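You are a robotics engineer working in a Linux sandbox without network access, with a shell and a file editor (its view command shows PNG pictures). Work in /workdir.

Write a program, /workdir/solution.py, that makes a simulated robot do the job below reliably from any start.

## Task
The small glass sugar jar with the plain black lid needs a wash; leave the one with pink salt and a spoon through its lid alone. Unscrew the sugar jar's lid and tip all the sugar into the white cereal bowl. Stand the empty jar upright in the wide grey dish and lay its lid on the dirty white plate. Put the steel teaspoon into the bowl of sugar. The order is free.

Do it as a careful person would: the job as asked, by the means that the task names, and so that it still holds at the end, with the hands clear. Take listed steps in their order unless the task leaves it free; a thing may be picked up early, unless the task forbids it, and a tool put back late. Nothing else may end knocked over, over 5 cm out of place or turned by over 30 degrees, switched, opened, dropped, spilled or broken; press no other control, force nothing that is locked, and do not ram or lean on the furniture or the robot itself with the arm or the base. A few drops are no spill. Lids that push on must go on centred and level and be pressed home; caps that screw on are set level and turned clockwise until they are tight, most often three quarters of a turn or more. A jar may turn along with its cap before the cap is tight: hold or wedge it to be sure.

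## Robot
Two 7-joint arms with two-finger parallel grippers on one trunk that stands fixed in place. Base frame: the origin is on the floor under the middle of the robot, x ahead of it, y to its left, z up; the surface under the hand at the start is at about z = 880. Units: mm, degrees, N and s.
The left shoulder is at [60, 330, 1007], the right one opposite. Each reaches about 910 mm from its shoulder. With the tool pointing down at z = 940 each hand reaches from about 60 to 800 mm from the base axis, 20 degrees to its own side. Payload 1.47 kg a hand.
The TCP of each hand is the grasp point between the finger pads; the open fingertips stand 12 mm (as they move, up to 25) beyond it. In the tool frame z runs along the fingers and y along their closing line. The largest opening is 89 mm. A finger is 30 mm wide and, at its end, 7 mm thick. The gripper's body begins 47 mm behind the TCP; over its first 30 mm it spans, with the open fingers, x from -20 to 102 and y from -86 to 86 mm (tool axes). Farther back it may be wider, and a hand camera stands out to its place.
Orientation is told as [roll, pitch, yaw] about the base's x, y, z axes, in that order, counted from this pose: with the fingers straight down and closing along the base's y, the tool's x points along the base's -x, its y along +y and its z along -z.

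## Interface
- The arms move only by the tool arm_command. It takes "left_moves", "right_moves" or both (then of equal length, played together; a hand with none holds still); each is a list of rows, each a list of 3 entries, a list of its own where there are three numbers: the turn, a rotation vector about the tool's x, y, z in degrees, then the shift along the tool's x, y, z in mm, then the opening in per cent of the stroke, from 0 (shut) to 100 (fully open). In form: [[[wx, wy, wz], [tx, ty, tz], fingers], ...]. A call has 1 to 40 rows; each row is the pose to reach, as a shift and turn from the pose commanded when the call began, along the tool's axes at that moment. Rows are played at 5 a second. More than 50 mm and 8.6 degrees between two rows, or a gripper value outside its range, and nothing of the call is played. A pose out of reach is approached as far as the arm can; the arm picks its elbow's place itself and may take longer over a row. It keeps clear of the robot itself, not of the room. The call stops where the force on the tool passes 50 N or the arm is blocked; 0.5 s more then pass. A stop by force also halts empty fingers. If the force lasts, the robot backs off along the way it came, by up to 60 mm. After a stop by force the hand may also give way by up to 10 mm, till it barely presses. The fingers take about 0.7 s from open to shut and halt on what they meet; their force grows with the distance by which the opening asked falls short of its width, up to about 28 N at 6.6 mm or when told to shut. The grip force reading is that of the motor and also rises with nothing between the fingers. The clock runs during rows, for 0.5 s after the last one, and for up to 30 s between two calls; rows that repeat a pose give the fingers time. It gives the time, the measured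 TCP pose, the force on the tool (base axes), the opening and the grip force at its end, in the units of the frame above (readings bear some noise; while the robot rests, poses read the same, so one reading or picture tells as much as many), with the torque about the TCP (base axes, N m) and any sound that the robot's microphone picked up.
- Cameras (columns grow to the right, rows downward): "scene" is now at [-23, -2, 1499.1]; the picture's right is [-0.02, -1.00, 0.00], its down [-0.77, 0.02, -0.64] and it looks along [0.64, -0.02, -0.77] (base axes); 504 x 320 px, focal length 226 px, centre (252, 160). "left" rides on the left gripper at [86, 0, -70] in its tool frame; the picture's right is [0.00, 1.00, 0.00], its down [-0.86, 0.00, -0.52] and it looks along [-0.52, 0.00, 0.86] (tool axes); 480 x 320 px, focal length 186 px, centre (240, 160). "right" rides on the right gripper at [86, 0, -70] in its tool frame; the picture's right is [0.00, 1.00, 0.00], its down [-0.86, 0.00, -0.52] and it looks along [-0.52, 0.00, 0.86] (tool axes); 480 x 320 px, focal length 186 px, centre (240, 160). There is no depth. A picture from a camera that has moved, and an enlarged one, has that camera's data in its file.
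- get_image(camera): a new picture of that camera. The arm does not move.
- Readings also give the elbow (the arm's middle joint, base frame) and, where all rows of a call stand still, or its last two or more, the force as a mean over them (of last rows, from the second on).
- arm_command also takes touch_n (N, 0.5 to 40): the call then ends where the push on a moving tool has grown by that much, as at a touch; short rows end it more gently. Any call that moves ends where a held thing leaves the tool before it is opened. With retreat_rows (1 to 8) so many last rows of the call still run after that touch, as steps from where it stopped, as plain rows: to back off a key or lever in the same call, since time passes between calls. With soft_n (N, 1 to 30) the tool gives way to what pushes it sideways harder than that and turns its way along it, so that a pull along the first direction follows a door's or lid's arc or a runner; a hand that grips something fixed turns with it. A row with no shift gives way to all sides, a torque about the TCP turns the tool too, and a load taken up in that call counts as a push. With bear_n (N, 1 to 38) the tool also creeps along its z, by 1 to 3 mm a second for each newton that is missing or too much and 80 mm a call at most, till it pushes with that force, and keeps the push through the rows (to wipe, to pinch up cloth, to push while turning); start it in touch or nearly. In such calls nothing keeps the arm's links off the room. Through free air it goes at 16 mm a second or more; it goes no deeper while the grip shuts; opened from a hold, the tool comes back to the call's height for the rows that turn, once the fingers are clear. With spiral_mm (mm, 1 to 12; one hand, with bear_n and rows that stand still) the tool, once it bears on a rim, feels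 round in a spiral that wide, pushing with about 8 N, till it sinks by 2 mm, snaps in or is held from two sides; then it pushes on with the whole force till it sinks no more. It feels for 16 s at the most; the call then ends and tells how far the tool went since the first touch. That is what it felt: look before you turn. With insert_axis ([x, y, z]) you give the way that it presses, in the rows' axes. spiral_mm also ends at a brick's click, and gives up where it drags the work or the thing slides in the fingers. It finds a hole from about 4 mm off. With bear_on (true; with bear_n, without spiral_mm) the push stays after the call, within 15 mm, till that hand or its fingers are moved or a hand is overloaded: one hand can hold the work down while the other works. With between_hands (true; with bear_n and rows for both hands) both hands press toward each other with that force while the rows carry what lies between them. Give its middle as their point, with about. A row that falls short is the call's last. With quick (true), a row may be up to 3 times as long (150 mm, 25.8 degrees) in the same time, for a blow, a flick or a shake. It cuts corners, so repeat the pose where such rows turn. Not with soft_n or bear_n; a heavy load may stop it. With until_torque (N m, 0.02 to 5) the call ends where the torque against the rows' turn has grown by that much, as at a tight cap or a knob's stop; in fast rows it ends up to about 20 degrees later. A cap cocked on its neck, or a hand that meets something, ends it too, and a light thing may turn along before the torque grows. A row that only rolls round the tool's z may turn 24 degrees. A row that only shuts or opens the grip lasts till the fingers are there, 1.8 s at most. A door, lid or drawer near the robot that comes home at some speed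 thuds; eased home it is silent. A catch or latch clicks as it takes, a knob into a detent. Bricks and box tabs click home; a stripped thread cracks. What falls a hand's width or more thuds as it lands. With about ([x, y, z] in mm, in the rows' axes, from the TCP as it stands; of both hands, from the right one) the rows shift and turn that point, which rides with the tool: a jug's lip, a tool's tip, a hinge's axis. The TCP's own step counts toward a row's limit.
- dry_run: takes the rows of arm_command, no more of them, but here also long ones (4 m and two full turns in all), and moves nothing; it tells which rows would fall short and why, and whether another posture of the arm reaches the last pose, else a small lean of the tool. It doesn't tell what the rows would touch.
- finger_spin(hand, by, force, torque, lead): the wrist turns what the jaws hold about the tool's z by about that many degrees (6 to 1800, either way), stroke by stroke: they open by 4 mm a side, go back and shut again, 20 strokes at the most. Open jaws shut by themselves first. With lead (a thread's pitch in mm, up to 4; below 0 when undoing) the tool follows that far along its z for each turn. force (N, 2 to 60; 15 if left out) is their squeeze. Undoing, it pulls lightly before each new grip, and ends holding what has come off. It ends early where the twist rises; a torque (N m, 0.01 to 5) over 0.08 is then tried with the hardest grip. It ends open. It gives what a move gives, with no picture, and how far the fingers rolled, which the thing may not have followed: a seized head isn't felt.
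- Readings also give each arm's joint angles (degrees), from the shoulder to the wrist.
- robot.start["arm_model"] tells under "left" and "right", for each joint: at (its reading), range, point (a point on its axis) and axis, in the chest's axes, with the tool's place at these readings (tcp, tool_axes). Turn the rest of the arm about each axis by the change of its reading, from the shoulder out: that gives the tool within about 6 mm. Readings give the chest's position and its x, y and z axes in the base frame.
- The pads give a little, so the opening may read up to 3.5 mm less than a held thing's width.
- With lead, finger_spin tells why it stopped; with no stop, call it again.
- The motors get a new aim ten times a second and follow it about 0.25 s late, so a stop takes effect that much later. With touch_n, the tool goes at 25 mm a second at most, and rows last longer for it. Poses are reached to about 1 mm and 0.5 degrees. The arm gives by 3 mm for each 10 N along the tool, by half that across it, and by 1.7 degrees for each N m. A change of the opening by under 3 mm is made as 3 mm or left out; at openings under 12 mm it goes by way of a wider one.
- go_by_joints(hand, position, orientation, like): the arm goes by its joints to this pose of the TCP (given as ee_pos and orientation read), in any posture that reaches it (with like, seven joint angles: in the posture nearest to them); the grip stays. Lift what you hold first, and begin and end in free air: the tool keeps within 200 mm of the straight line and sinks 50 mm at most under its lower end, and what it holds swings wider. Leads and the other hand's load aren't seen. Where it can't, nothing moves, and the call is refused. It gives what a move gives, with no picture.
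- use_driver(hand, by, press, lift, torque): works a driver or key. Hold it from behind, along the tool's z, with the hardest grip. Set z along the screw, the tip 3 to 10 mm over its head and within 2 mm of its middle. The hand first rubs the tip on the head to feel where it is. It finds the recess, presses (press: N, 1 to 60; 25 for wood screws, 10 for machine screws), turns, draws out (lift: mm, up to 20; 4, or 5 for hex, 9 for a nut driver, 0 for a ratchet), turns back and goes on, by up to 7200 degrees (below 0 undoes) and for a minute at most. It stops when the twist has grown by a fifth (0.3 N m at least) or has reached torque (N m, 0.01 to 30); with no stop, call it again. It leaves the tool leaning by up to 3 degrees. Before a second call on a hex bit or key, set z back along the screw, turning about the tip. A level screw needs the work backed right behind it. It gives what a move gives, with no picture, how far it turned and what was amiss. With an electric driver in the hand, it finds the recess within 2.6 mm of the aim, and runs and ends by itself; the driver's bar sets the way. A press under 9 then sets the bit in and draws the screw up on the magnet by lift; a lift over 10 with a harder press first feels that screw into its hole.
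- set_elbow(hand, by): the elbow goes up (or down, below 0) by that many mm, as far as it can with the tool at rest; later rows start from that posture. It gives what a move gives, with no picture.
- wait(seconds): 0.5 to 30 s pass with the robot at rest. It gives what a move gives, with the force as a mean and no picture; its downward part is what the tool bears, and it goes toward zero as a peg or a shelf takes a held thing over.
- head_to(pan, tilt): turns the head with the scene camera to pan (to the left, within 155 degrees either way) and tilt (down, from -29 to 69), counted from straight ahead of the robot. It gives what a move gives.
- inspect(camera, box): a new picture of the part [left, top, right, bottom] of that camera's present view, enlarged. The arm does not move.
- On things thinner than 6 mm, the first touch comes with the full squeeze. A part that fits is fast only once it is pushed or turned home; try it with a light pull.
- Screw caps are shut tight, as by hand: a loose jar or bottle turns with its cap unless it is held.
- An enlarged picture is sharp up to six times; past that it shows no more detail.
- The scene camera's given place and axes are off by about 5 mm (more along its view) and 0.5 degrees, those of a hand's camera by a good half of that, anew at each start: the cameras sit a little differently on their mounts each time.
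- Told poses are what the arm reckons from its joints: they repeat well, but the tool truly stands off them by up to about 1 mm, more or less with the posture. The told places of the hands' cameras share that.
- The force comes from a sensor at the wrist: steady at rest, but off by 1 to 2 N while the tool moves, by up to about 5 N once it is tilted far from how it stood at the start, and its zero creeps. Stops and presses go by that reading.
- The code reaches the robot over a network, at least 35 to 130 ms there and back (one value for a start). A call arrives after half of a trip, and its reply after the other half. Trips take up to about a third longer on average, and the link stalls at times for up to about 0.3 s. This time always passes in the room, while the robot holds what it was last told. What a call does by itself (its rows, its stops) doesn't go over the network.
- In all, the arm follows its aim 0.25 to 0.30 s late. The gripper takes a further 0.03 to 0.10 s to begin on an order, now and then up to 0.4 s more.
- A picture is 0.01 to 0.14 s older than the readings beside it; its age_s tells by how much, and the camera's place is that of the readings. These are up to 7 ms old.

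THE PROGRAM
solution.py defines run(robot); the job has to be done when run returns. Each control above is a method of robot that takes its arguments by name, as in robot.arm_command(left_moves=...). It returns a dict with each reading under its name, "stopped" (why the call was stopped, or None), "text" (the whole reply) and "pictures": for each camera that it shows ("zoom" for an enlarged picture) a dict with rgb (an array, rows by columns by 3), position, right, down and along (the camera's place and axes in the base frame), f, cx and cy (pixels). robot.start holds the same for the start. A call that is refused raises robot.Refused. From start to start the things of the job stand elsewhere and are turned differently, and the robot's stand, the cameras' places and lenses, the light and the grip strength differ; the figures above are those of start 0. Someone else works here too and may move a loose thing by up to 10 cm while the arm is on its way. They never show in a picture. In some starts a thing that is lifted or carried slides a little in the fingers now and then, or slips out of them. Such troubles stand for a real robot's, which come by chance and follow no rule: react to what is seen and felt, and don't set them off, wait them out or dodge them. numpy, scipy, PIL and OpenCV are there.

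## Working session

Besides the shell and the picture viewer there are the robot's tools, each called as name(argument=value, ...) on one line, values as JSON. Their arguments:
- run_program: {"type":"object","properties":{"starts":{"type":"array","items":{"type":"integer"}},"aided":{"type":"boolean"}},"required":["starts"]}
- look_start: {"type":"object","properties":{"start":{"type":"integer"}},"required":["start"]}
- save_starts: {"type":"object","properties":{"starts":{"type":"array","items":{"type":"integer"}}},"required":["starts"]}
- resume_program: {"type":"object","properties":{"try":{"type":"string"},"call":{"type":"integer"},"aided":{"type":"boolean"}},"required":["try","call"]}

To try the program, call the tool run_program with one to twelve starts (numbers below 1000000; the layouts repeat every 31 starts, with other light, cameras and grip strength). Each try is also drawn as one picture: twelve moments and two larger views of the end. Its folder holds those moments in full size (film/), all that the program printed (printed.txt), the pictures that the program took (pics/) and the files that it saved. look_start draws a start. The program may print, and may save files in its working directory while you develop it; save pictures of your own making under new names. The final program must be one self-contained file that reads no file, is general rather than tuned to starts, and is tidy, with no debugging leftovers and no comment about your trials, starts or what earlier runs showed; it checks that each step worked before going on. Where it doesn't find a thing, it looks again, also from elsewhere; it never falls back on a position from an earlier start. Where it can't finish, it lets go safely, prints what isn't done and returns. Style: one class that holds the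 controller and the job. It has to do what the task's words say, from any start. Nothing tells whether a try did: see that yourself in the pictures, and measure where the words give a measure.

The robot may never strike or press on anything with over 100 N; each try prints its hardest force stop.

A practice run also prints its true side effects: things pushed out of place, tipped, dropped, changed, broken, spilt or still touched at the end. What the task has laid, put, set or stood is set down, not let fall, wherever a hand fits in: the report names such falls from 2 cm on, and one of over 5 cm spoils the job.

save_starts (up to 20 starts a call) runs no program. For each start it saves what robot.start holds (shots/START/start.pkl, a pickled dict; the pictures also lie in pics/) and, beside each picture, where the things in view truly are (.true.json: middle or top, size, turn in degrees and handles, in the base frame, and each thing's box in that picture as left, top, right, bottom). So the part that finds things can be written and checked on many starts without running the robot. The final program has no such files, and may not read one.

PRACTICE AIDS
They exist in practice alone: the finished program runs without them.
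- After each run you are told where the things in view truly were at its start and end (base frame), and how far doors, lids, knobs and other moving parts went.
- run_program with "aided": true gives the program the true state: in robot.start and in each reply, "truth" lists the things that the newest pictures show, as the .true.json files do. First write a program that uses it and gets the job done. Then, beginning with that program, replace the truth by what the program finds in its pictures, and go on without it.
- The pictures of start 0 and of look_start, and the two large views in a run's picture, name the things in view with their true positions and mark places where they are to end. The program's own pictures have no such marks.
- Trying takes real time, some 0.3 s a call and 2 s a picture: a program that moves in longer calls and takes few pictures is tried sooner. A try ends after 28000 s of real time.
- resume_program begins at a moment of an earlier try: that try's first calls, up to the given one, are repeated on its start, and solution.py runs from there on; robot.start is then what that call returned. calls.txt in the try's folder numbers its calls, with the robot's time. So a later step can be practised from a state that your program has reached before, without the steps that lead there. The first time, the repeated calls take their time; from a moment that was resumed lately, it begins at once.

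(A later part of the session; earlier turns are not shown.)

```bash
cd /workdir; cat src/d_see.py
```

```text
    # ------------------------------------------------------------------ seeing

    def view(self, picture, camera):
        """A picture as layers: lightness, warmth, bare counter and nearness of the robot's own parts."""
        position, axes = np.array(picture["position"]), np.array([picture[key] for key in ("right", "down", "along")])
        red, green, blue = np.log(picture["rgb"].astype(np.float32) + 8).transpose(2, 0, 1)
        rows, columns = np.mgrid[2:red.shape[0]:4, 2:red.shape[1]:4]
        rays = np.dstack([columns - picture["cx"], rows - picture["cy"], np.full(rows.shape, picture["f"])]) @ axes
        rays /= np.linalg.norm(rays, axis=2, keepdims=True)
        nearness = np.zeros(rows.shape, np.float32)
        for hand in HANDS:
            centres, radii = self.balls(hand, self.joints(hand), self.state[f"{hand}_width"], self.held[hand])
            for offset, radius in zip(centres[0] - position, radii + (-1 if hand == camera else 10)):
                distance = np.linalg.norm(offset)
                if distance > radius + 5:
                    hidden = rays @ offset > np.sqrt(distance ** 2 - radius ** 2)
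                    nearness = np.maximum(nearness, hidden / np.float32(distance))
        nearness = cv2.resize(nearness, red.shape[::-1], interpolation=cv2.INTER_NEAREST)
        colours = np.dstack([(red + green + blue) / 3, (red + green) / 2 - blue, red - green])
        view = SimpleNamespace(position=position, axes=axes, f=picture["f"], middle=(picture["cx"], picture["cy"]))
        view.layers = np.dstack([colours[..., :2], self.bare_counter(view, colours, nearness == 0), 1 - nearness])
        return view

    def snap(self, camera, zoom=False):
        """A new view from a camera; with zoom, enlarged on the middle of the counter and the things found so far."""
        view = self.view(self.robot.get_image(camera=camera)["pictures"][camera], camera)
        if zoom:
            areas = [self.middle + square(300, 300)] + [place + along(40) + square(130, 130) for place in self.at.values()]
            corners = np.clip(self.project(view, np.reshape(areas, (-1, 3))), 0, view.layers.shape[1::-1])
            if np.ptp(corners, axis=0).min() > 40:
                box = [int(edge) for edge in (*corners.min(0), *corners.max(0))]
                view = self.view(self.robot.inspect(camera=camera, box=box)["pictures"]["zoom"], camera)
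        return view

    @staticmethod
    def project(view, points):
        """Column and row at which points show in a view."""
        local = (points - view.position) @ view.axes.T
        return (view.f * local[..., :2] / np.maximum(local[..., 2:], 1) + view.middle - 0.5).astype(np.float32)

    def sample(self, view, layers, points):
        return cv2.remap(layers.astype(np.float32), self.project(view, points), None, cv2.INTER_LINEAR)

    def flatten(self, view, points):
        """The layers of a view at a level grid of points, and the size of its pixels there in cells."""
        distance = np.linalg.norm(points - view.position, axis=-1)
        size = distance / view.f / CELL
        layers = cv2.GaussianBlur(view.layers[..., :3], (0, 0), np.clip(0.4 / size.min(), 0.3, 2))
        free = self.sample(view, view.layers[..., 3], points) > 1 - 1 / distance
        return *self.sample(view, layers, points).transpose(2, 0, 1), ndimage.minimum_filter(free, 5), np.maximum(size, 1)

    def bare_counter(self, view, colours, free):
        """The pixels that show bare counter: large, smooth patches of its colour."""
        smooth = (ndimage.gaussian_gradient_magnitude(colours[..., 0], 1) < 0.028) & free
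        colours = cv2.GaussianBlur(colours, (0, 0), 1.5)
        samples = self.sample(view, np.dstack([colours, smooth]), self.middle + square(300, 10)).reshape(-1, 4)
        samples = samples[samples[:, 3] > 0.99, :3]
        if len(samples) < 20:
            return np.zeros_like(smooth)
        usual = np.median(samples[samples[:, 1] >= np.percentile(samples[:, 1], 40)], 0)
        alike = np.all(np.abs(colours - usual + (0.3, -0.01, 0)) < (0.7, 0.075, 0.04), 2)
        labels = ndimage.label(ndimage.binary_opening(smooth & alike))[0]
        areas = np.bincount(labels.ravel())[1:]
        large = np.isin(labels, 1 + np.flatnonzero(areas > 0.15 * areas.max(initial=0)))
        return ndimage.binary_dilation(large, iterations=2)

    def map_clutter(self, views):
        """Carve away the space through which bare counter is seen; what stays on the counter is clutter."""
        grid, heights = self.middle + square(800, 10), np.arange(0.0, CLUTTER_HEIGHT, 10)
        votes = np.array([sum(self.sample(view, view.layers[..., 2], grid + along(height)) > 0.5 for view in views)
                          for height in heights])
        sure = cv2.findNonZero(np.uint8(ndimage.binary_opening(votes[0] > 1, iterations=2)))
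        if sure is None:
            raise RuntimeError("the counter was not found")
        counter = cv2.fillConvexPoly(np.zeros(grid.shape[:2], np.uint8), cv2.convexHull(sure), 1)
        taken = (votes[0] == 0) & (np.maximum.accumulate(counter) > 0)
        for name, place in self.at.items():
            taken &= apart(grid, place) > SHAPES[name][1] + 25
        steady = 50 * (ndimage.maximum_filter(ndimage.distance_transform_edt(taken), 5) - 0.9)
        self.clutter = np.minimum.accumulate(votes == 0) & taken & (heights[:, None, None] < steady)
        self.spots = grid[(ndimage.distance_transform_edt(counter) > 7) & ~taken]
        self.clear_away()

    def clear_away(self):
        """Take the spoon, once found, out of the clutter, and measure the room that is left."""
        if "spoon" in self.at:
            offsets = (self.middle + square(800, 10) - self.at["spoon"]) @ turn(along(self.spoon_heading))
            self.clutter &= np.any(np.abs(offsets[..., :2]) > (80, 30), 2)
        self.gaps = 10 * ndimage.distance_transform_edt(np.pad(~self.clutter, ((0, 25), (0, 0), (0, 0)), constant_values=True))

    def room(self, points):
        """Distance from points to the clutter; till that is mapped, it may stand anywhere."""
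        if self.clutter is None:
            return points[..., 2] - COUNTER - CLUTTER_HEIGHT
        cells = (points - self.middle + (800, 800, 0)) / 10
        return ndimage.map_coordinates(self.gaps, np.moveaxis(cells, -1, 0)[[2, 0, 1]], order=1, mode="nearest")

    @staticmethod
    def gather(image, pattern):
        """Weighted mean of an image under a pattern, for every place of the pattern."""
        pattern = (pattern / np.abs(pattern).sum()).astype(np.float32)
        return cv2.filter2D(image.astype(np.float32), -1, pattern, borderType=cv2.BORDER_CONSTANT)

    def match_round(self, name, view, points, expected):
        """How well a round thing would fit a view at each point, and how much of it would show.

        Where it is expected, its outline counts even if the light gives it another tone.
        """
        outlines, darker, cooler = LOOKS[name]
        fit = 1.0
        for radius, height in outlines[::-1]:
            light, warm, _, free, size = self.flatten(view, points + along(height))
            offsets = square(radius + 25) @ (1, 1j, 0)
            out = np.abs(offsets) - radius
            ring = np.exp(-(out / 1.5) ** 2 / 2)
            across = ring * np.exp(2j * np.angle(offsets))
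            slopes = [size * (ndimage.gaussian_filter(layer, blur, (1, 0)) + 1j * ndimage.gaussian_filter(layer, blur, (0, 1)))
                      for layer, blur in ((light, 0.7), (2 * warm, 1.2))]
            edges = free * np.sum(np.square(slopes), 0) / (np.sum(np.abs(slopes) ** 2, 0) + 0.012 ** 2)
            agreement = (self.gather(edges.real, across.real) + self.gather(edges.imag, across.imag)) * 2 / np.pi
            fit = fit * np.maximum(0.02, agreement) ** (1 / len(outlines))
        for layer, band in ((light, darker), (warm, cooler)):
            if band and free.any():
                layer = free * (layer - np.median(layer[free]))
                outside, inside = (self.gather(layer, zone) / (self.gather(free, zone) + 0.01)
                                   for zone in ((out > 5) & (out < 22), (out < -4) & (out > -35)))
                fit *= np.maximum(0.7 * expected, np.interp(outside - inside, band, (0, 1, 1, 0)))
        return fit[None], self.gather(free, ring)

    def match_spoon(self, view, points):
        """The same for the spoon, for each heading: its head and handle must stand out from a quiet ground."""
        light, warm, bare, free, _ = self.flatten(view, points + along(8))

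        def stand_out(layer, unit):
            usual = np.median(layer[free]) if free.any() else 0
            coded = np.clip(128 + free * (layer - usual) * 8 / unit, 0, 255).astype(np.uint8)
            return (coded.astype(float) - cv2.medianBlur(coded, 25)) / 8

        odd = stand_out(light, 0.1) ** 2 + np.minimum(0, stand_out(cv2.GaussianBlur(warm, (0, 0), 1), 0.04)) ** 2
        odd = free * odd / (1 + odd)
        solid, restless = ndimage.grey_closing(odd, 3), odd + 0.15 * ~free
        fits = []
        for heading in HEADINGS:
            x, y, _ = (square(100) @ turn(along(heading))).transpose(2, 0, 1)
            head = np.hypot((x - 47) / 1.5, y)
            handle = np.hypot(np.maximum(0, np.abs(x + 27) - 42), y)
            around = (head > 20) & (handle > 8)
            parts = [self.gather(solid, inner) - 1.5 * self.gather(restless, around & outer)
                     for inner, outer in ((head < 14, head < 30), (np.exp(-(handle / 3) ** 2), handle < 20))]
            fits.append(np.sqrt(np.prod(np.maximum(0, parts), 0)))
        disc = np.linalg.norm(square(60), axis=2) < 60
        seen = self.gather(free, disc)
        return 1.3 * np.array(fits) * np.minimum(seen, 2.5 * self.gather(bare, disc)), seen

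    def find(self, name, views, centre, span):
        """The best fit for a thing within span of a place; where it is known to have been, less will do.

        The views may disagree as far as they are in doubt.
        """
        kind = "open jar" if name == "jar" and self.opened else name
        points = centre + square(span + 25 + (SHAPES[name][1] if name in SHAPES else 70))
        headings = level(HEADINGS if name == "spoon" else np.zeros(1))

        def around(place, distance, direction):
            aligned = (headings @ direction > 0.95) | (distance >= LOST)
            return (apart(points, place) < distance) & aligned[:, None, None]

        known = max(MOVED, self.doubt[name]) if name in self.at else 0
        expected = around(self.at.get(name, centre), known, level(self.spoon_heading * (name == "spoon")))
        total, shown, fits = 0.0, 0.0, []
        for view in views:
            if name == "spoon":
                fit, seen = self.match_spoon(view, points)
            else:
                fit, seen = self.match_round(kind, view, points, expected[0] & (known < LOST))
            doubt = 2 + np.linalg.norm(view.position - centre) / 100
            slack = 2 * int(doubt / CELL) + 1
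            total = total + ndimage.maximum_filter(fit, (3, slack, slack), mode=("wrap", "constant", "constant"))
            shown = shown + seen
            fits.append((fit, seen, doubt))
        score = total / (shown + 0.5) * (np.abs(points - centre).max(2) <= span) * (1 + 0.6 * expected)
        turned, *cell = np.unravel_index(score.argmax(), score.shape)
        best = points[tuple(cell)]
        results, weights = [], []
        for fit, seen, doubt in fits:
            fit = fit * around(best, 1.5 * doubt + 3, headings[turned]) + 1e-6 * around(best, 1, headings[turned])
            peak = np.maximum(0, fit - 0.85 * fit.max())
            peak /= peak.sum()
            doubt = 2 + (doubt - 2) / max(0.6, seen[tuple(cell)])
            results.append(np.r_[np.tensordot(peak.sum(0), points, 2), peak.sum((1, 2)) @ headings, doubt])
            weights.append(fit.max() ** 3 / doubt ** 2)
        place, direction, (doubt,) = np.split(np.average(results, 0, weights), (3, 6))
        return SimpleNamespace(score=score.max(), place=place, heading=bearing(direction), doubt=doubt,
                               shown=shown[len(shown) // 2, len(shown) // 2])

    def lid_on_jar(self, views):
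        """Whether the lid has fallen back onto the jar's mouth."""
        points = self.at["jar"] + square(90)
        fits = [self.match_round("jar", view, points, False)[0][0] for view in views]
        return np.mean([fit[apart(points, self.at["jar"]) < 25].max() for fit in fits]) > FOUND

    def handle_in_bowl(self, view, heading):
        """How clearly a view shows a thin line that rises from the bowl's floor over its rim at about this heading."""
        _, radius, height, depth = SHAPES["bowl"]
        heading, sway = np.mgrid[heading - 16:heading + 16:0.5, -20:21:4.0].reshape(2, -1, 1)
        floor = self.at["bowl"] + along(depth + 6) + along(sway, level(heading + 90))
        rim = self.at["bowl"] + along(height + 4) + radius * level(heading)
        lines = floor + np.linspace(0.5, 1.2, 24)[:, None] * (rim - floor)
        middle, *sides = (self.sample(view, view.layers, lines + side * level(heading + 90)) for side in (0, 8, -8))
        steps = np.array(sides)[..., 0] - middle[..., 0]
        contrast = np.abs(steps).min(0) * (steps.prod(0) > 0)
        free = np.all(np.array([middle, *sides])[..., 3] == 1, 0)
        return np.max(np.sum(np.minimum(1, contrast / 0.12) * free, 1) / (np.sum(free, 1) + 3))

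    def spoon_in_bowl(self, views):
        """Whether most of the views show a handle in the bowl, at whatever heading."""
        return any(np.median([self.handle_in_bowl(view, heading) for view in views]) > 0.5 for heading in range(0, 360, 30))

    def grains_in_jar(self, hand):
        """The share of the held jar's floor that is speckled."""
        view, (tcp, tool), offsets = self.snap(hand), self.pose(hand), square(24)
        floor = tcp + tool @ self.held[hand].foot + along(8) + offsets
        speckles = self.sample(view, cv2.cornerMinEigenVal(view.layers[..., 0].astype(np.float32), 5), floor)
        return np.mean(speckles[np.linalg.norm(offsets, axis=2) < 24] > 0.003)

    def believe(self, name, found, refine=True):
        """Take over a place that is new or, with refine, better seen than the known one. Says if it is new."""
        new = name not in self.at or apart(found.place, self.at[name]) > MOVED + found.doubt
        if new or refine and found.doubt < max(CLOSE, self.doubt[name]):
            self.at[name], self.doubt[name] = found.place, found.doubt
            if name == "spoon":
                self.spoon_heading = found.heading
        return new

    def has_moved(self, name, cameras=CAMERAS, refine=True):
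        """Look at a thing again, and say whether it has been moved."""
        found = self.find(name, [self.snap(camera) for camera in cameras], self.at[name], 125)
        if found.score < FOUND:
            if found.shown > 0.8:
                raise RuntimeError(f"the {name} is no longer where it was")
            return False
        return self.believe(name, found, refine)

    def survey(self):
        """Find the things that the next steps need, looking from more places while any is missing."""
        free = [hand for hand in self.upper_first() if not self.held[hand]]
        for hand in free:
            self.park(hand)
            self.release(hand)
        self.note(self.robot.head_to(pan=self.ahead, tilt=48))
        views = [self.snap("scene", zoom=True)] + [self.snap(hand) for hand in HANDS]
        if self.doubt.get("lid") == LOST and self.lid_on_jar(views):
            del self.at["lid"], self.doubt["lid"]
            self.opened = False
        names = ["bowl", "dish", "plate", "jar"] + ["lid"] * self.opened + ["spoon"] * (self.poured and not self.dipped)
        missing = [name for name in names if name not in [held.name for held in self.held.values() if held]]
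        for attempt, aside in enumerate((None, 20, -10, 45)):
            for hand in free if aside else ():
                self.travel(hand, self.overhead_posture(hand, aside))
                views.append(self.snap(hand))
                self.park(hand)
            if aside or self.clutter is not None:
                missing = [name for name in missing if not self.locate(name, views, widely=attempt > 1)]
            if not missing:
                break
        if missing == ["spoon"] and self.spoon_in_bowl(views):
            self.dipped = True
        elif missing:
            raise RuntimeError(f"the {missing[0]} was not found")
        if self.clutter is None:
            self.map_clutter(views + self.first_views + [self.snap("scene")])
        self.clear_away()

    def locate(self, name, views, widely):
        """Search for a thing near where it last was, or else anywhere on the counter."""
        areas = [(self.at[name], 125, FOUND)] if name in self.at else []
        if widely or not areas:
            areas.append((self.middle, 420 if name == "spoon" else 620, SURE))
        for centre, span, enough in areas:
            found = self.find(name, views, centre, span)
            if found.score > enough and (self.spots is None or apart(self.spots, found.place).min() < 100):
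                self.believe(name, found)
                return True
        return False
```

```bash
cd /workdir; cat src/e_job.py
```

```text
    # ------------------------------------------------------------------ plans

    def toward(self, hand, place):
        return bearing(place - self.arms[hand].points[0])

    def jar_load(self, grip, width=JAR_WIDTH):
        """The jar as it lies in the hand, with room for it to slide down: its axis and its balls, in tool axes."""
        axis = facing(0.0, grip[0])[2]
        foot = along(JAR_DEPTH) - grip[1] * axis
        edge = foot + (9 - SLIDE) * axis + 25 * level(np.arange(0, 360, 45)) @ facing(0.0, grip[0])
        balls = np.r_[np.c_[foot + along([12, 46, 80], axis), [36] * 3], np.c_[edge, [10] * 8]]
        return SimpleNamespace(name="jar", grip=grip, axis=axis, foot=foot, width=width, balls=balls)

    def lid_load(self, width):
        return SimpleNamespace(name="lid", width=width, balls=np.c_[24 * level(np.arange(0, 360, 60)) + along(10), [12] * 6])

    def plan_side(self, hand, grip, foot, placing=False, favour=None, near=None):
        """Plan to take the jar from the side at foot(), or to stand it there."""
        def script(heading, back):
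            tool = facing(heading, grip[0])
            tcp = foot() + along(grip[1]) - JAR_DEPTH * tool[..., 2]
            above = tcp + along(2 * LIFT if placing else LIFT)
            poses = [(tcp - along(back, level(heading)) + along(110), tool), (tcp, tool), (above, tool)]
            cost = ((back - 60) / 40) ** 2 + (0 if favour is None else ((heading - favour) / 60) ** 4)
            return poses[::-1] if placing else poses, cost

        ahead = self.toward(hand, foot())
        ranges = [(ahead - 85, ahead + 85), (10, 80)]
        if placing:
            return self.plan(hand, script, ranges, ("jar", "counter", "dish"), near=near, load=self.jar_load(grip))
        return self.plan(hand, script, ranges, ("jar",), near=near)

    def plan_twist(self, hand, hold):
        """Plan the strokes on the lid, with the camera turned away from the holding hand."""
        def script(first, span, back):
            last, top = np.minimum(first + span, 50), self.at["jar"] + along(LID_TOP + 0 * first)
            begin, end = facing(hold.values[0] + first, 90), facing(hold.values[0] + last, 90)
            above = top + along(100) - along(back, level(self.toward(hand, self.at["jar"])))
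            poses = [(above, begin), (top + along(35), begin), (top, begin), (top, end), (top + along(40), end)]
            return poses, ((100 - last + first) / 18) ** 2 + (back / 30) ** 2

        return self.plan(hand, script, [(-50, 0), (50, 110), (0, 70)], touch=("jar",), partner=hold.keys[1])

    def plan_lid(self, hand, placing=False, **scene):
        """Plan to take the loose lid from above, or to lay it on the plate."""
        def script(heading, lean, short):
            tool = facing(heading, 90 - lean)
            tcp = place() - along(short, level(ahead))
            poses = [(tcp + along(100) - along(30, level(ahead)), tool), (tcp + along(LIFT), tool), (tcp, tool)]
            return [poses[1], poses[2], poses[1], poses[0]] if placing else poses, (lean / 5) ** 2 + (short / 8) ** 2

        def place():
            return self.at["plate"] + along(SHAPES["plate"][3] + LID_GRIP) if placing else self.at["lid"] + along(LID_GRIP + 2)

        ahead = self.toward(hand, place())
        return self.plan(hand, script, [(ahead - 150, ahead + 150), (-14, 14), (0, 20 * placing)],
                         ("counter", "plate", "lid"), load=self.lid_load(JAR_WIDTH) if placing else None, **scene)

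    def plan_pour(self, hand, **scene):
        """Plan to roll the jar over the bowl till it stands on its head."""
        load = self.jar_load(HIGH_GRIP)
        mouth = along(JAR_DEPTH) + (JAR_HEIGHT - HIGH_GRIP[1]) * load.axis

        def script(heading, way, last_pitch, drift, lift):
            poses = []
            for roll, height in ((0, 210), (45, 198), (90, 152), (112, 142), (134, 146), (156, 152), (178, 152)):
                pitch = HIGH_GRIP[0] + (last_pitch - HIGH_GRIP[0]) * max(0, roll / 90 - 1)
                tool = facing(heading + drift * roll / 180, pitch, np.where(way < 0, -roll, roll))
                place = self.at["bowl"] + along(height + lift * roll / 180) - 28 * (tool @ load.axis) * (1, 1, 0)
                poses.append((place - tool @ mouth, tool))
            return poses, ((last_pitch + 4) / 5) ** 2 + (drift / 25) ** 2 + (lift / 15) ** 2

        ahead = self.toward(hand, self.at["bowl"])
        return self.plan(hand, script, [(ahead - 85, ahead + 85), (-1, 1), (-8, 12), (-40, 40), (0, 30)],
                         opening=JAR_WIDTH, load=load, **scene)

    def plan_pinch(self, hand, flip):
        """Plan to pinch the spoon's handle, the camera over its head (flip 0) or its end (180)."""
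        def script(lean, sway, behind):
            heading = self.spoon_heading + flip
            tool = turn(along(sway, level(heading))) @ facing(heading, 90 - lean)
            tip = self.at["spoon"] - along(behind, level(self.spoon_heading))
            rise = 1 + 16 * np.abs(tool[..., 2, 0]) + 10 * np.abs(tool[..., 2, 1])
            tcp = tip + along(rise) - 25 * tool[..., 2]
            poses = [(tcp - 40 * tool[..., 2] + along(50), tool), (tcp, tool), (tcp + along(LIFT), tool)]
            return poses, (lean / 10) ** 2 + (sway / 4) ** 2 + ((behind - 12) / 8) ** 2

        return self.plan(hand, script, [(-40, 40), (-16, 16), (-6, 42)], opening=SPOON_OPENING, touch=("counter",))

    def spoon_load(self, pinch):
        """The spoon as it lies in the hand: its axes, its head and its balls, in tool axes."""
        tcp, tool = pinch.poses()[1]
        points = (self.at["spoon"] + along(5) + along([50, 0, -60], level(self.spoon_heading)) - tcp) @ tool
        return SimpleNamespace(name="spoon", axes=tool.T @ turn(along(self.spoon_heading)), head=points[0],
                               width=6.0, balls=np.c_[points, [14] * 3])

    def plan_dip(self, hand, load, **scene):
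        """Plan to lower the spoon, head first, till it lies in the sugar and leans on the rim."""
        def script(heading, slope):
            tool = turn(along(heading)) @ turn(along(slope, np.array([0, 1, 0]))) @ load.axes.T
            tcp = self.at["bowl"] + along(SHAPES["bowl"][3] + 12) + 10 * level(heading) - tool @ load.head
            poses = [(tcp + along(70), tool), (tcp, tool), (tcp - 50 * tool[..., 2] + along(60), tool)]
            return poses, ((slope - 38) / 5) ** 2

        return self.plan(hand, script, [(-180, 180), (35, 50)], ("counter", "bowl"), SPOON_OPENING, load=load, **scene)

    def plan_unscrewing(self, foot):
        """The best way to share holding and twisting between the hands, were the jar at foot."""
        options, kept = [], self.at["jar"]
        self.at["jar"] = foot
        for holder in sorted(HANDS, key=lambda hand: -apart(self.at["plate"], self.arms[hand].points[0])):
            turner = OTHER[holder]
            hold = self.plan_side(holder, LOW_GRIP, lambda: self.at["jar"], favour=self.toward(turner, foot))
            twist = self.plan_twist(turner, hold)
            lay = self.plan_lid(turner, placing=True, near=twist.keys[-1], partner=hold.keys[1])
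            options.append(SimpleNamespace(hold=hold, cost=max(hold.cost, twist.cost, lay.cost)))
            if options[-1].cost < GOOD:
                break
        self.at["jar"] = kept
        return cheapest(options)

    def plan_carry(self, goal, grips):
        """The best hand and grip to carry the jar to goal()."""
        options = []
        for grip in grips:
            for hand in HANDS:
                take = self.plan_side(hand, grip, lambda: self.at["jar"])
                put = self.plan_side(hand, grip, goal, placing=True, near=take.keys[-1])
                options.append(SimpleNamespace(hand=hand, grip=grip, cost=max(take.cost, put.cost)))
            if cheapest(options).cost < GOOD:
                break
        return cheapest(options)

    def free_spots(self):
        """Bare places between the things on the counter, those handiest for both arms first."""
        spots = self.spots
        gaps = [apart(spots, place) - SHAPES[name][1] for name, place in self.at.items() if name in SHAPES and name != "jar"]
        gap = np.min(gaps + [self.room(spots + along(10))], 0)
        reach = np.array([apart(spots, self.arms[hand].points[0]) for hand in HANDS])
        cost = np.sum(((reach - 530) / 70) ** 2, 0) + (np.maximum(0, 140 - gap) / 25) ** 2
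        chosen = []
        for spot in spots[np.argsort(cost)][gap[np.argsort(cost)] > 60]:
            if len(chosen) < 5 and all(apart(spot, other) > 55 for other in chosen):
                chosen.append(spot)
        return chosen

    # ------------------------------------------------------------------ handling

    def approach(self, name, planner):
        """Go to a plan's first pose and look again; plan anew if the thing is no longer there."""
        for _ in range(6):
            plan = planner()
            if plan.cost > BEARABLE:
                raise RuntimeError(f"the {plan.hand} hand has no safe way to the {name or 'jar'}")
            if not (self.travel(plan.hand, plan.first) and self.in_reach(plan.hand, plan.way() + plan.poses())):
                self.refused.append((plan.hand, plan.keys[-1]))
                continue
            self.move(plan.hand, *(plan.way()[1:] or plan.poses()[:1]), step=25)
            cameras = [plan.hand] if name == "spoon" else CAMERAS  # From afar, the spoon shows too faintly.
            if name is None or not self.has_moved(name, cameras):
                return plan
        raise RuntimeError(f"the {plan.hand} hand did not get to the {name or 'jar'}")

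    def close_in(self, name, plan, index, short=0.0):
        """Go to a plan's key pose, or so far short over it, in stages, keeping an eye on the thing."""
        for _ in range(6):
            tcp, tool = plan.poses()[index]
            stages = between(self.aim[plan.hand], (tcp + along(short), tool), 45, 30)
            self.move(plan.hand, stages[0])
            if self.has_moved(name, [plan.hand], refine=False):
                raise RuntimeError(f"the {name} was moved")
            if len(stages) == 1:
                break
        return plan.poses()

    def alone(self, plan):
        """Get the other arm out of a plan's way."""
        self.park(OTHER[plan.hand])
        return plan

    def hold_jar(self, hand, grip, **wishes):
        """Close a hand round the standing jar."""
        plan = self.approach("jar", lambda: self.plan_side(hand, grip, lambda: self.at["jar"], **wishes))
        self.move(hand, self.close_in("jar", plan, 1)[1])
        self.grip(hand, "jar", JAR_WIDTH - 6, JAR_WIDTH + 5)
        self.centre_jar(hand)
        return plan

    def centre_jar(self, hand):
        """The jar stands midway between the fingers that are shut on it."""
        tcp, tool = self.pose(hand)
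        self.at["jar"][:2] += ((tcp - self.at["jar"]) @ tool[:, 1]) * tool[:2, 1]

    def lift_jar(self, hand, grip):
        plan = self.hold_jar(hand, grip)
        above = plan.poses()[2]
        self.held[hand], self.came_from = self.jar_load(grip), self.at.pop("jar")
        self.move(hand, above)

    def set_down(self, hand, above, down):
        """Lower what a hand holds from one pose to about the other, till it touches, and let go of it."""
        self.move(hand, above)
        if not self.move(hand, (down[0] - along(12), down[1]), step=4, touch=3.5):
            raise RuntimeError(f"the {self.held[hand].name} found nothing to rest on")
        self.fallen.discard(self.held[hand].name)
        self.release(hand)

    def stand_jar(self, hand, name, foot):
        grip = self.held[hand].grip
        plan = self.approach(name, lambda: self.plan_side(hand, grip, foot, placing=True))
        if self.poured and self.grains_in_jar(hand) > 0.25:
            print("Some sugar is still in the jar.")
            self.poured = self.pours >= POURS
        above, down, away = plan.poses()
        self.set_down(hand, above, down)
        self.at["jar"], self.doubt["jar"] = foot().copy(), MOVED
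        self.move(hand, away)
        self.has_moved("jar", [hand])

    def dish_floor(self):
        return self.at["dish"] + along(SHAPES["dish"][3])

    def carry_jar(self, carry, name, foot):
        self.park(OTHER[carry.hand])
        self.lift_jar(carry.hand, carry.grip)
        self.stand_jar(carry.hand, name, foot)

    def bring_jar_near(self):
        """Give a plan for unscrewing, first moving the jar if both hands cannot work on it where it is."""
        best = self.plan_unscrewing(self.at["jar"])
        if best.cost < 1.5 * GOOD:
            return best
        move = None
        for spot in self.free_spots():
            there = self.plan_unscrewing(spot)
            if there.cost < best.cost - 5:
                carry = self.plan_carry(spot.copy, CARRY_GRIPS)
                if carry.cost < min(best.cost, BEARABLE):
                    best, move = there, (carry, None, spot.copy)
            if best.cost < GOOD:
                break
        if move:
            self.carry_jar(*move)
        return best

    # ------------------------------------------------------------------ steps of the job

    def unscrew(self):
        shared = self.bring_jar_near()
        holder = shared.hold.hand
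        turner = OTHER[holder]
        self.park(turner)
        hold = self.hold_jar(holder, LOW_GRIP, favour=self.toward(turner, self.at["jar"]), near=shared.hold.first)
        hold.keys[1] = self.joints(holder)
        twist = self.approach(None, lambda: self.plan_twist(turner, hold))
        self.move(turner, twist.poses()[1])
        self.has_moved("jar", [turner])
        self.centre_jar(holder)
        _, near, (top, begin), (_, end), away = twist.poses()
        rise = THREAD_PITCH * turn_between(begin, end)[2] / 360
        self.move(turner, near)
        at_rest = self.force(turner)[2]
        for stroke in range(12):
            grip = top + along(min(stroke * rise, 3))
            self.move(turner, (grip, begin), step=20, angle=20)
            width = self.grip(turner, "lid", JAR_WIDTH - 4, JAR_WIDTH + 7)
            self.move(turner, (grip + along(rise), end), angle=8)
            if self.comes_off(turner, at_rest):
                break
            self.release(turner)
        else:
            raise RuntimeError("the lid did not come off")
        self.held[turner] = self.lid_load(width)
        self.opened = True
        self.move(turner, away, step=10)
        self.lay_lid(turner)
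        self.release(holder)
        self.move(holder, hold.poses()[0])

    def comes_off(self, hand, at_rest):
        """Pull lightly at the lid, a little at a time; ease off again if it holds."""
        start = self.aim[hand]
        for _ in range(4):
            self.shift(hand, along(4))
            if at_rest - self.force(hand)[2] > 3:
                self.move(hand, start)
                return False
        return True

    def lay_lid(self, hand):
        above, down, *away = self.approach("plate", lambda: self.plan_lid(hand, placing=True)).poses()
        self.set_down(hand, above, down)
        self.at["lid"], self.doubt["lid"] = down[0] - along(LID_GRIP), MOVED
        self.move(hand, *away)
        self.has_moved("lid", [hand])
        self.park(hand)

    def fetch_lid(self):
        def best_grip():
            options = [self.plan_lid(hand) for hand in HANDS]
            for take in options:
                take.cost = max(take.cost, self.plan_lid(take.hand, placing=True, near=take.keys[1]).cost)
            return self.alone(cheapest(options))

        plan = self.approach("lid", best_grip)
        hand = plan.hand
        _, above, down = self.close_in("lid", plan, 1)
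        self.move(hand, above, down)
        self.held[hand] = self.lid_load(self.grip(hand, "lid", JAR_WIDTH - 4, JAR_WIDTH + 7))
        del self.at["lid"]
        self.move(hand, above)

    def fetch_open_jar(self):
        options = []
        for hand in HANDS:
            take = self.plan_side(hand, HIGH_GRIP, lambda: self.at["jar"])
            tip = self.plan_pour(hand, near=take.keys[-1])
            put = self.plan_side(hand, HIGH_GRIP, self.dish_floor, placing=True, near=tip.keys[0])
            options.append(SimpleNamespace(hand=hand, cost=max(take.cost, tip.cost) + min(put.cost, 2 * GOOD) / 3))
        self.lift_jar(self.alone(cheapest(options)).hand, HIGH_GRIP)

    def pour(self, hand):
        plan = self.approach("bowl", lambda: self.plan_pour(hand))
        poses = plan.poses()
        self.move(hand, *poses[:3])
        if self.has_moved("bowl"):
            return self.move(hand, *poses[1::-1])
        poses = plan.poses()
        self.move(hand, *poses[2:], angle=3)
        self.shake(hand)
        self.move(hand, *poses[-2::-1])
        self.poured, self.pours = True, self.pours + 1

    def go_on_with_jar(self, hand):
        """Pour from the held jar or stand it in the dish; where this hand or this grip won't do, put it aside."""
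        grip = self.held[hand].grip
        if self.poured and self.plan_side(hand, grip, self.dish_floor, placing=True).cost < 2 * GOOD:
            self.stand_jar(hand, "dish", self.dish_floor)
        elif self.opened and not self.poured and grip == HIGH_GRIP and self.plan_pour(hand).cost < BEARABLE:
            self.pour(hand)
        else:
            self.stand_jar_aside(hand)

    def stand_jar_aside(self, hand):
        """Stand the jar on the counter: where it came from if it is still near there, else at a handy place."""
        spots = [self.came_from] if apart(self.came_from, self.aim[hand][0]) < 60 else []
        self.stand_jar(hand, None, (spots + self.free_spots() + [self.came_from])[0].copy)

    def shake(self, hand):
        tcp, tool = self.aim[hand]
        self.move(hand, *[(tcp + along(12), tool), (tcp, tool)] * 3, (tcp, tool), (tcp, tool))

    def put_jar_in_dish(self):
        self.carry_jar(self.plan_carry(self.dish_floor, CARRY_GRIPS), "dish", self.dish_floor)

    def fetch_spoon(self):
        def best_pinch():
            options = [self.plan_pinch(hand, flip) for hand in HANDS for flip in (0, 180)]
            for pinch in options:
                if pinch.cost < BEARABLE:
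                    dip = self.plan_dip(pinch.hand, self.spoon_load(pinch), near=pinch.keys[-1])
                    pinch.cost = max(pinch.cost, dip.cost)
            return self.alone(cheapest(options))

        for hand in HANDS:
            self.park(hand)
        pinch = self.approach("spoon", best_pinch)
        hand = pinch.hand
        self.release(hand, SPOON_OPENING)
        _, down, away = self.close_in("spoon", pinch, 1, short=18)
        self.move(hand, (down[0] + along(12), down[1]))
        self.move(hand, (down[0] - along(4), down[1]), step=3, touch=3)
        self.shift(hand, along(-SPOON_OPENING / 2 * abs(down[1][2, 1])))  # The lower finger rises as it shuts.
        self.grip(hand, "spoon", 1.5, 14)
        self.held[hand] = self.spoon_load(pinch)
        del self.at["spoon"]
        self.move(hand, away)

    def dip_spoon(self, hand):
        plan = self.approach("bowl", lambda: self.plan_dip(hand, self.held[hand]))
        above, down, away = plan.poses()
        self.move(hand, above, (down[0] + along(20), down[1]))
        self.move(hand, down, step=4, touch=2.5)
        self.release(hand, SPOON_OPENING)
        self.move(hand, away)
        self.release(hand)
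        self.dipped = self.handle_in_bowl(self.snap(hand), plan.values[0] + 180) > 0.45

    # ------------------------------------------------------------------ the whole job

    def lies_in(self, name, vessel, slack):
        """Whether a thing has been set down in a vessel, rather than fallen into it."""
        return {name, vessel} <= self.at.keys() - self.fallen and apart(self.at[name], self.at[vessel]) < slack

    def undone(self):
        tasks = {"the lid is not unscrewed": self.opened,
                 "the lid is not on the plate": self.lies_in("lid", "plate", 50),
                 "the sugar is not in the bowl": self.poured,
                 "the jar is not in the dish": self.poured and self.lies_in("jar", "dish", 40),
                 "the spoon is not in the bowl": self.dipped}
        return [task for task, done in tasks.items() if not done]

    def next_step(self):
        """What to do next, or None if it is time to look round."""
        for hand, held in self.held.items():
            if held:
                return partial({"lid": self.lay_lid, "spoon": self.dip_spoon, "jar": self.go_on_with_jar}[held.name], hand)
        if not self.opened:
            return self.unscrew
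        if not self.lies_in("lid", "plate", 50):
            return self.fetch_lid
        if not self.poured:
            return self.fetch_open_jar
        if not self.lies_in("jar", "dish", 40):
            return self.put_jar_in_dish
        return self.fetch_spoon if "spoon" in self.at else None

    def back_off(self):
        """Open the empty hands and draw them up and away from the counter."""
        for hand in self.upper_first():
            tcp, tool = self.aim[hand]
            if self.held[hand] or tcp[2] > COUNTER + 200:
                continue
            self.release(hand, STROKE if self.state[f"{hand}_width"] > SPOON_OPENING + 5 else SPOON_OPENING)
            with suppress(RuntimeError):
                self.shift(hand, along(50) - 15 * tool[:, 2])
                self.shift(hand, along(40) - 30 * level(self.toward(hand, tcp)))

    def let_go(self, hand):
        """Put down what a hand still holds, without doing more of the job."""
        if self.held[hand].name == "jar":
            return self.stand_jar_aside(hand)
        self.shift(hand, along(COUNTER - self.aim[hand][0][2]), step=5, touch=3)
        self.release(hand, self.state[f"{hand}_width"] + 20)

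    def run(self):
        troubles = Counter()
        for _ in range(ROUNDS):
            try:
                self.survey()
                if not self.undone():
                    return
                for _ in range(8):
                    step = self.next_step()
                    if step is None:
                        break
                    step()
            except RuntimeError as trouble:
                print(f"Trouble: {trouble}.")
                self.back_off()
                self.doubt = {name: max(doubt, MOVED) for name, doubt in self.doubt.items()}
                troubles[str(trouble)] += 1
                if max(troubles.values()) >= REPEATS:
                    break
        for hand in self.upper_first():
            with suppress(RuntimeError):
                if self.held[hand]:
                    self.let_go(hand)
                self.back_off()
                self.park(hand)
        print(f"Not done: {', '.join(self.undone()) or 'the last check'}.")


def run(robot):
    Job(robot).run()
```

```bash
cd /workdir; cat dev/build.py; cat dev/ev.sh; ls runs/026_start87; head -c 5000 runs/026_start87/log.txt
```

```text
import sys
src=''.join(open(f'/workdir/src/{n}.py').read() for n in('a_head','b_model','c_move','d_see','e_job'))
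for x in sys.argv[1:]: src+='\n\n'+open(f'/workdir/dev/{x}.py').read()
open('/workdir/solution.py','w').write(src)
#!/bin/bash
# ev.sh RUN : notable lines of each try
for d in $(ls -d /workdir/runs/$1_start* | sort -V); do echo "== ${d##*/}"; grep -E "^!!|Trouble|Some|Error|^Not|^Done" $d/log.txt | grep -v "!! key.* so far" | cut -c1-${2:-220}; done
calls.txt
film
film.png
log.txt
looks.pkl
pics
printed.txt
solution.py
      route right 3 [39, 39, 39] worst 22 at 0/36 0.0
    6.2 release right [349.0, -452.9, 1339.9] F [-0.1, 0.8, -0.8] T [0.03, -0.07, -0.09] w 88.8 0.1 
      route left 3 [38, 38, 38] worst 22 at 0/36 6.2
    12.2 release left [347.2, 456.8, 1339.8] F [-0.2, -0.5, -0.1] T [0.01, -0.02, 0.07] w 88.8 0.1 
      route right 3 [31, 31, 31] worst 22 at 0/36 13.2
      route right 3 [31, 31, 31] worst 22 at 0/36 18.4
      route left 3 [31, 31, 31] worst 22 at 0/36 23.2
      route left 3 [31, 31, 31] worst 22 at 0/36 28.0
      find 0 bowl survey [535.6, 72.2, 880.0]  score 0.82 shown 4.65 off 64.8 1.2s
      find 1 dish survey [418.4, -316.4, 880.0]  score 0.81 shown 4.79 off 346.0 1.7s
      find 2 plate survey [654.3, 304.2, 880.0]  score 0.80 shown 4.65 off 317.9 1.5s
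      find 3 jar survey [333.0, -88.9, 880.0]  score 0.70 shown 4.97 off 228.3 0.8s
      plan plan_side right cost 11.0 [-43.5, 28.0] [30, 22, 51, 129, -65, 113, 156] 0.4s
      plan plan_twist left cost 7.9 [-24.4, 71.7, 0.6] [-14, 47, 100, 99, -46, 91, 21] 0.6s
      plan plan_lid left cost 0.7 [-152.5, -0.4, 0.0, 0.0, 6.1] [-48, 77, 99, 86, -78, 99, -113] 1.4s
      plan plan_side right cost 2.5 [-43.5, 33.8] [27, 24, 56, 129, -66, 115, 157] 0.4s
      route right 3 [83, 82, 70] worst 1 at 35/36 32.8
    52.2 approach right [305.9, -62.8, 1046.2] F [-0.2, 1.0, 0.9] T [0.02, 0.08, -0.08] w 88.8 0.0 
      find 4 jar unscrew/hold_jar/approach [330.7, -96.4, 880.0]  score 1.14 shown 1.05 off 7.9 0.0s
      use jar/r:2 [-43.5, 33.8] [27, 24, 56, 129, -66, 115, 157]
    53.5 close_in right [312.8, -72.8, 1010.5] F [-0.4, 0.9, 0.7] T [0.03, 0.07, -0.03] w 88.8 0.1 
      find 5 jar unscrew/hold_jar/close_in [330.4, -95.9, 880.0]  score 1.05 shown 1.00 off 0.6 0.0s
    54.6 close_in right [320.8, -82.9, 973.2] F [-0.4, 0.9, 0.7] T [0.03, 0.06, -0.03] w 88.8 0.0 
      find 6 jar unscrew/hold_jar/close_in [329.9, -94.9, 880.0]  score 0.99 shown 1.00 off 1.7 0.0s
    55.7 close_in right [327.9, -93.5, 936.3] F [-0.5, 1.1, 0.5] T [0.01, 0.05, -0.03] w 88.8 0.0 
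      find 7 jar unscrew/hold_jar/close_in [331.6, -96.3, 880.0]  score 1.02 shown 1.00 off 0.9 0.0s
    56.6 hold_jar right [327.9, -93.5, 936.8] F [-0.5, 1.0, 0.8] T [0.03, 0.06, -0.03] w 88.8 0.1 
    58.4 grip right [327.9, -93.2, 936.6] F [-0.4, 1.0, 0.8] T [0.03, 0.07, -0.06] w 65.6 27.5 
      plan plan_twist left cost 7.8 [-27.1, 108.3, 0.0] [-12, 45, 98, 98, -45, 90, 18] 0.6s
      route left 3 [43, 33, 39] worst 1 at 35/36 58.4
!! swing failed left [-24.6, 24.7, 56.6, 80.9, -6.4, 98.3, -20.1] [-8.5, 41.6, 99.1, 87.1, -41.5, 98.2, 15.7] 
      route left 3 [17, 18, 14] worst 1 at 35/36 62.9
!! swing failed left [-13.6, 34.9, 80.9, 77.9, -28.1, 95.0, 14.0] [-8.5, 41.6, 99.1, 87.1, -41.5, 98.2, 15.7] 
      route left 3 [9, 8, 13] worst 0 at 35/36 65.9
!! swing failed left [-15.9, 38.7, 81.7, 77.3, -42.0, 95.5, 14.8] [-8.5, 41.6, 99.1, 87.1, -41.5, 98.2, 15.7] 
      plan plan_twist left cost 3.9 [-27.2, 109.8, 0.0] [-7, 62, 108, 96, -59, 102, 26] 0.6s
      route left 3 [13, 9, 11] worst 1 at 35/36 69.3
!! swing failed left [-13.8, 52.6, 102.3, 79.0, -54.4, 101.6, 27.1] [-3.0, 56.2, 109.8, 85.3, -55.8, 109.0, 23.6] 
      route left 3 [9, 6, 10] worst 1 at 35/36 73.5
!! swing failed left [-13.0, 56.1, 101.5, 80.6, -58.3, 105.6, 29.5] [-3.0, 56.2, 109.8, 85.3, -55.8, 109.0, 23.6] 
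      route left 3 [5, 9, 9] worst 1 at 35/36 77.8
!! swing failed left [-8.9, 55.7, 100.4, 85.0, -61.0, 108.3, 26.6] [-3.0, 56.2, 109.8, 85.3, -55.8, 109.0, 23.6] 
      plan plan_twist left cost 4.1 [-23.8, 72.8, 2.7] [-1, 74, 117, 95, -70, 114, 34] 0.5s
      route left 3 [7, 16, 11] worst 0 at 35/36 81.2
!! swing failed left [-7.2, 61.9, 106.9, 80.3, -65.0, 104.6, 27.9] [2.7, 67.5, 119.7, 84.7, -67.1, 119.5, 32.1] 
      route left 3 [9, 6, 14] worst 0 at 35/36 84.6
!! swing failed left [-5.8, 59.6, 104.0, 71.0, -58.4, 109.9, 35.3] [2.7, 67.5, 119.7, 84.7, -67.1, 119.5, 32.1] 
      route left 3 [8, 7, 14] worst 0 at 35/36 87.3
!! swing failed left [-13.7, 70.9, 111.3, 80.3, -59.6, 111.0, 32.2] [2.7, 67.5, 119.7, 84.7, -67.1, 119.5, 32.1] 
      plan plan_twist left cost 5.5 [-18.8, 65.8, 7.2] [8, 88, 130, 94, -84, 129, 43] 0.6s
      route left 3 [9, 11, 15] worst 0 at 35/36 89.8
!! swing failed left [-6.6, 71.8, 117.8, 76.4, -70.5, 123.9, 34.3] [11.7, 79.9, 133.2, 84.7, -81.1, 133.4, 41.6] 
      route left 3 [5, 13, 15] worst 0 at 35/36 93.1
!! swing failed left [-1.6, 82.6, 123.4, 69.0, -70.5, 128.3, 44.0] [11.7, 79.9, 133.2, 84.7, -81.1, 133.4, 41.6] 
      route left 3 [9, 6, 7] worst 0 at 35/36 95.8
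!! swing failed left [1.1, 78.3, 128.2, 77.9, -79.3, 130.7, 40.2] [11.7, 79.9, 133.2, 84.7, -81.1, 133.4, 41.6] 
      plan plan_twist left cost 6.7 [-25.9, 59.5, 0.0] [7, 87, 128, 94, -83, 128, 35] 0.6s
      route left 3 [7, 7, 8] worst 0 at 35/36 98.3
!! swing failed left [0.1, 79.0, 123.3, 75.3, -80.2, 132.2, 36.6] [11.1, 78.0, 130.8, 83.1, -80.0, 131.3, 33.1] 
      route left 3 [4, 4, 13] worst 
```

```bash
cd /workdir; sed -n 25,60p runs/026_start87/calls.txt | cut -c1-330; grep -n "Trouble\|use " runs/026_start87/log.txt | cut -c1-200; cat dev/log.py | head -120
```

```text
25 29.9 s go_by_joints
26 31.4 s go_by_joints
27 32.8 s go_by_joints
28 38.0 s get_image
29 43.5 s go_by_joints
30 45.1 s go_by_joints
31 46.7 s go_by_joints
32 48.3 s go_by_joints
33 49.8 s go_by_joints
34 51.3 s go_by_joints
35 51.4 s dry_run
36 52.2 s arm_command
37 52.2 s get_image
38 52.3 s get_image
39 52.4 s get_image
40 53.5 s arm_command
41 53.5 s get_image
42 54.6 s arm_command
43 54.6 s get_image
44 55.7 s arm_command
45 55.8 s get_image
46 56.6 s arm_command
47 58.4 s arm_command
48 61.4 s go_by_joints
49 62.9 s go_by_joints
50 64.7 s go_by_joints
51 65.9 s go_by_joints
52 68.4 s go_by_joints
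53 69.3 s go_by_joints
54 71.6 s go_by_joints
55 73.5 s go_by_joints
56 75.9 s go_by_joints
57 77.8 s go_by_joints
58 79.4 s go_by_joints
59 81.2 s go_by_joints
60 83.5 s go_by_joints
20:      use jar/r:2 [-43.5, 33.8] [27, 24, 56, 129, -66, 115, 157]
71:Trouble: the left hand did not get to the jar.
93:      use jar/r:3 [-43.6, 34.8] [25, 25, 57, 129, -67, 116, 158]
144:Trouble: the left hand did not get to the jar.
173:      use jar/l:2 [-136.9, 61.9] [3, 24, 31, 112, 58, 81, -132]
185:      use None/l:1 [-63.2, 55.7, 19.3, 8.2] [-3, -9, 49, 145, 147, 37, -151]
196:      use jar/r:1 [-25.5, 44.1] [21, 11, 51, 140, -83, 93, 149]
208:      use None/l:3 [-43.4, 87.8, 8.5] [22, 12, 32, 94, -7, 76, -14]
235:      use plate/l:0 [53.0, -0.4, 1.5, 4.8, -10.6] [3, 27, -1, 91, 1, 62, 55]
254:      use jar/r:1 [-22.8, 59.0] [19, -5, 48, 144, -76, 73, 138]
268:      use bowl/r:6 [2.5, -0.6, 1.6, -13.2, 10.9, 84.9, -16.5] [8, 4, 43, 121, -97, 50, 74]
278:      use dish/r:2 [-65.6, 59.7, 7.1, -17.4] [-4, -10, 44, 147, -62, 81, 139]
305:      use spoon/r:3 [0.0, 0.3, 12.9] [20, 33, 9, 82, -5, 66, -140]
319:      use bowl/r:2 [-42.9, 37.5, 61.1, -9.7] [23, 39, 11, 69, 29, 84, -111]
import time,sys,traceback,pickle
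_print=print
def print(*a):
    if 'fake' in sys.argv[0]: _print(*a)
    else:
        with open('log.txt','a') as f: _print(*a,file=f)
def P(*a): print(*[np.round(x,1).tolist() if isinstance(x,(np.ndarray,float,np.floating)) else x for x in a])
def _wrap(name,after):
    f=getattr(Job,name)
    def g(s,*a,**k):
        t=time.process_time();r=f(s,*a,**k);after(s,r,time.process_time()-t,*a,**k);return r
    setattr(Job,name,g)
_wrap('plan',lambda s,r,t,*a,**k:P('      plan',a[1].__qualname__.split('.')[1],a[0],'cost',r.cost,r.values,r.keys[1].round().astype(int),'%.1fs'%t))
def _rt(s,r,t,h,g):
    q=np.array([s.joints(h)]+list(r));J=np.concatenate([np.linspace(a,b,12) for a,b in zip(q,q[1:])]);c=s.crowding(h,J,s.opening[h],margin=10)
    P('!! route' if c[2:-1].max()>25 and s.clutter is not None else '      route',h,len(r),[int(np.abs(x).max()) for x in np.diff(q,axis=0)],'worst %.0f at %d/%d'%(c.max(),c.argmax(),len(c)),s.state['time_s'])
_wrap('route',_rt)
def _sw(s,r,t,h,g):
    if not r: P('!! swing failed' if abs(s.joints(h)[1])>6 else '      swing failed',h,s.joints(h),g,s.state.get('text','')[:0])
_wrap('swing',_sw)
def _mv(s,r,t,h,*a,**k):
    d=s.state;P('   ',d['time_s'],sys._getframe(2).f_code.co_name,h,d[h+'_ee_pos'],'F',d[h+'_ft_force'],'T',d[h+'_ft_torque'],'w',d[h+'_width'],d[h+'_grip_force'],'touch' if r is True else '')
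_wrap('move',_mv);_wrap('fingers',_mv)
_wrap('in_reach',lambda s,r,t,h,p: r or P('!! dry run refused',h,s.state['time_s'],[v for k,v in s.robot.dry_run(**s.rows(h,p)).items() if 'short' in k]))
_wrap('approach',lambda s,r,t,n,p:P('      use',f'{n}/{r.hand[0]}:{r.cost:.0f}',r.values,r.keys[1].round().astype(int)))
SEEN=set();PICS=[];LOOKED=[];REPLIES=[]
def _vw(s,r,t,pic,cam):
    r.id=len(PICS);PICS.append(dict(pic={k:v for k,v in pic.items() if k!='rgb'},png=cv2.imencode('.png',pic['rgb'])[1],cam=cam,state={k:v for k,v in s.state.items() if k.startswith(('left','right','time'))},held={h:v and dict(vars(v)) for h,v in s.held.items()}))
_wrap('view',_vw)
def _fd(s,r,t,name,views,centre,span):
    where='/'.join(f.name for f in traceback.extract_stack() if f.name in('survey','close_in','approach','unscrew','pour','hold_jar','stand_jar','lay_lid','fetch_lid','fetch_spoon','dip_spoon'))
    LOOKED.append(dict(name=name,ids=[v.id for v in views],centre=np.array(centre),span=span,opened=s.opened,where=where,place=r.place,score=r.score,heading=r.heading,h0=s.spoon_heading,doubt=dict(s.doubt),at={k:v.copy() for k,v in s.at.items()}))
    P('      find',len(LOOKED)-1,name,where,r.place,r.heading if name=='spoon' else '','score %.2f shown %.2f'%(r.score,r.shown),'off',apart(r.place,centre),'%.1fs'%t)
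_wrap('find',_fd)
_hb=Job.handle_in_bowl
def _hb2(s,v,h):
    r=_hb(s,v,h)
    if sys._getframe(1).f_code.co_name!='dip_spoon': return r
    LOOKED.append(dict(name='handle',ids=[v.id],where='handle',opened=True,at={k:v.copy() for k,v in s.at.items()},heading=h));P('!! handle %.2f'%r,'controls',['%.2f'%_hb(s,v,h+d) for d in(45,-45)],'pic',v.id);return r
Job.handle_in_bowl=_hb2
_wrap('grains_in_jar',lambda s,r,t,h:P('!! grains %.2f'%r if r>.12 else '      grains %.2f'%r))
def _nt(s,r,t,d):
    if d.get('stopped') and 'as much as was asked' not in d['stopped']: P('!! stopped',s.state['time_s'],d['stopped'])
    for k in d:
        if k not in s.robot.start and k not in('stopped','text','truth') and d[k] and 'mean force' not in k and 'allow' not in k and 'stopped' not in k and (k,str(d[k])) not in SEEN: SEEN.add((k,str(d[k])));P('!! key',s.state['time_s'],k,d[k])
_wrap('note',_nt)
class Spy:
    def __init__(s,r): s.r=r;s.n=0;s.t=time.time()
    def __getattr__(s,k):
        v=getattr(s.r,k)
        if k in('start','Refused'): return v
        def f(**a):
            s.n+=1
            if s.n>1200 or time.time()-s.t>2400: raise SystemError('too long')
            d=v(**a)
            if k in('get_image','inspect'): REPLIES.append({'truth':d.get('truth')})
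            return d
        return f
def run(robot):
    job=None
    try: job=Job(Spy(robot));job.run();P('Done',job.state['time_s'])
    except Exception as e:
        print(traceback.format_exc());print('!! CRASH',repr(e));_print('CRASH',repr(e))
    pickle.dump(dict(pics=PICS,looked=LOOKED,start={k:v for k,v in robot.start.items() if k!='pictures'},clutter=job and job.clutter is not None and job.clutter.sum(0).astype(np.uint8)),open('looks.pkl','wb'))
```

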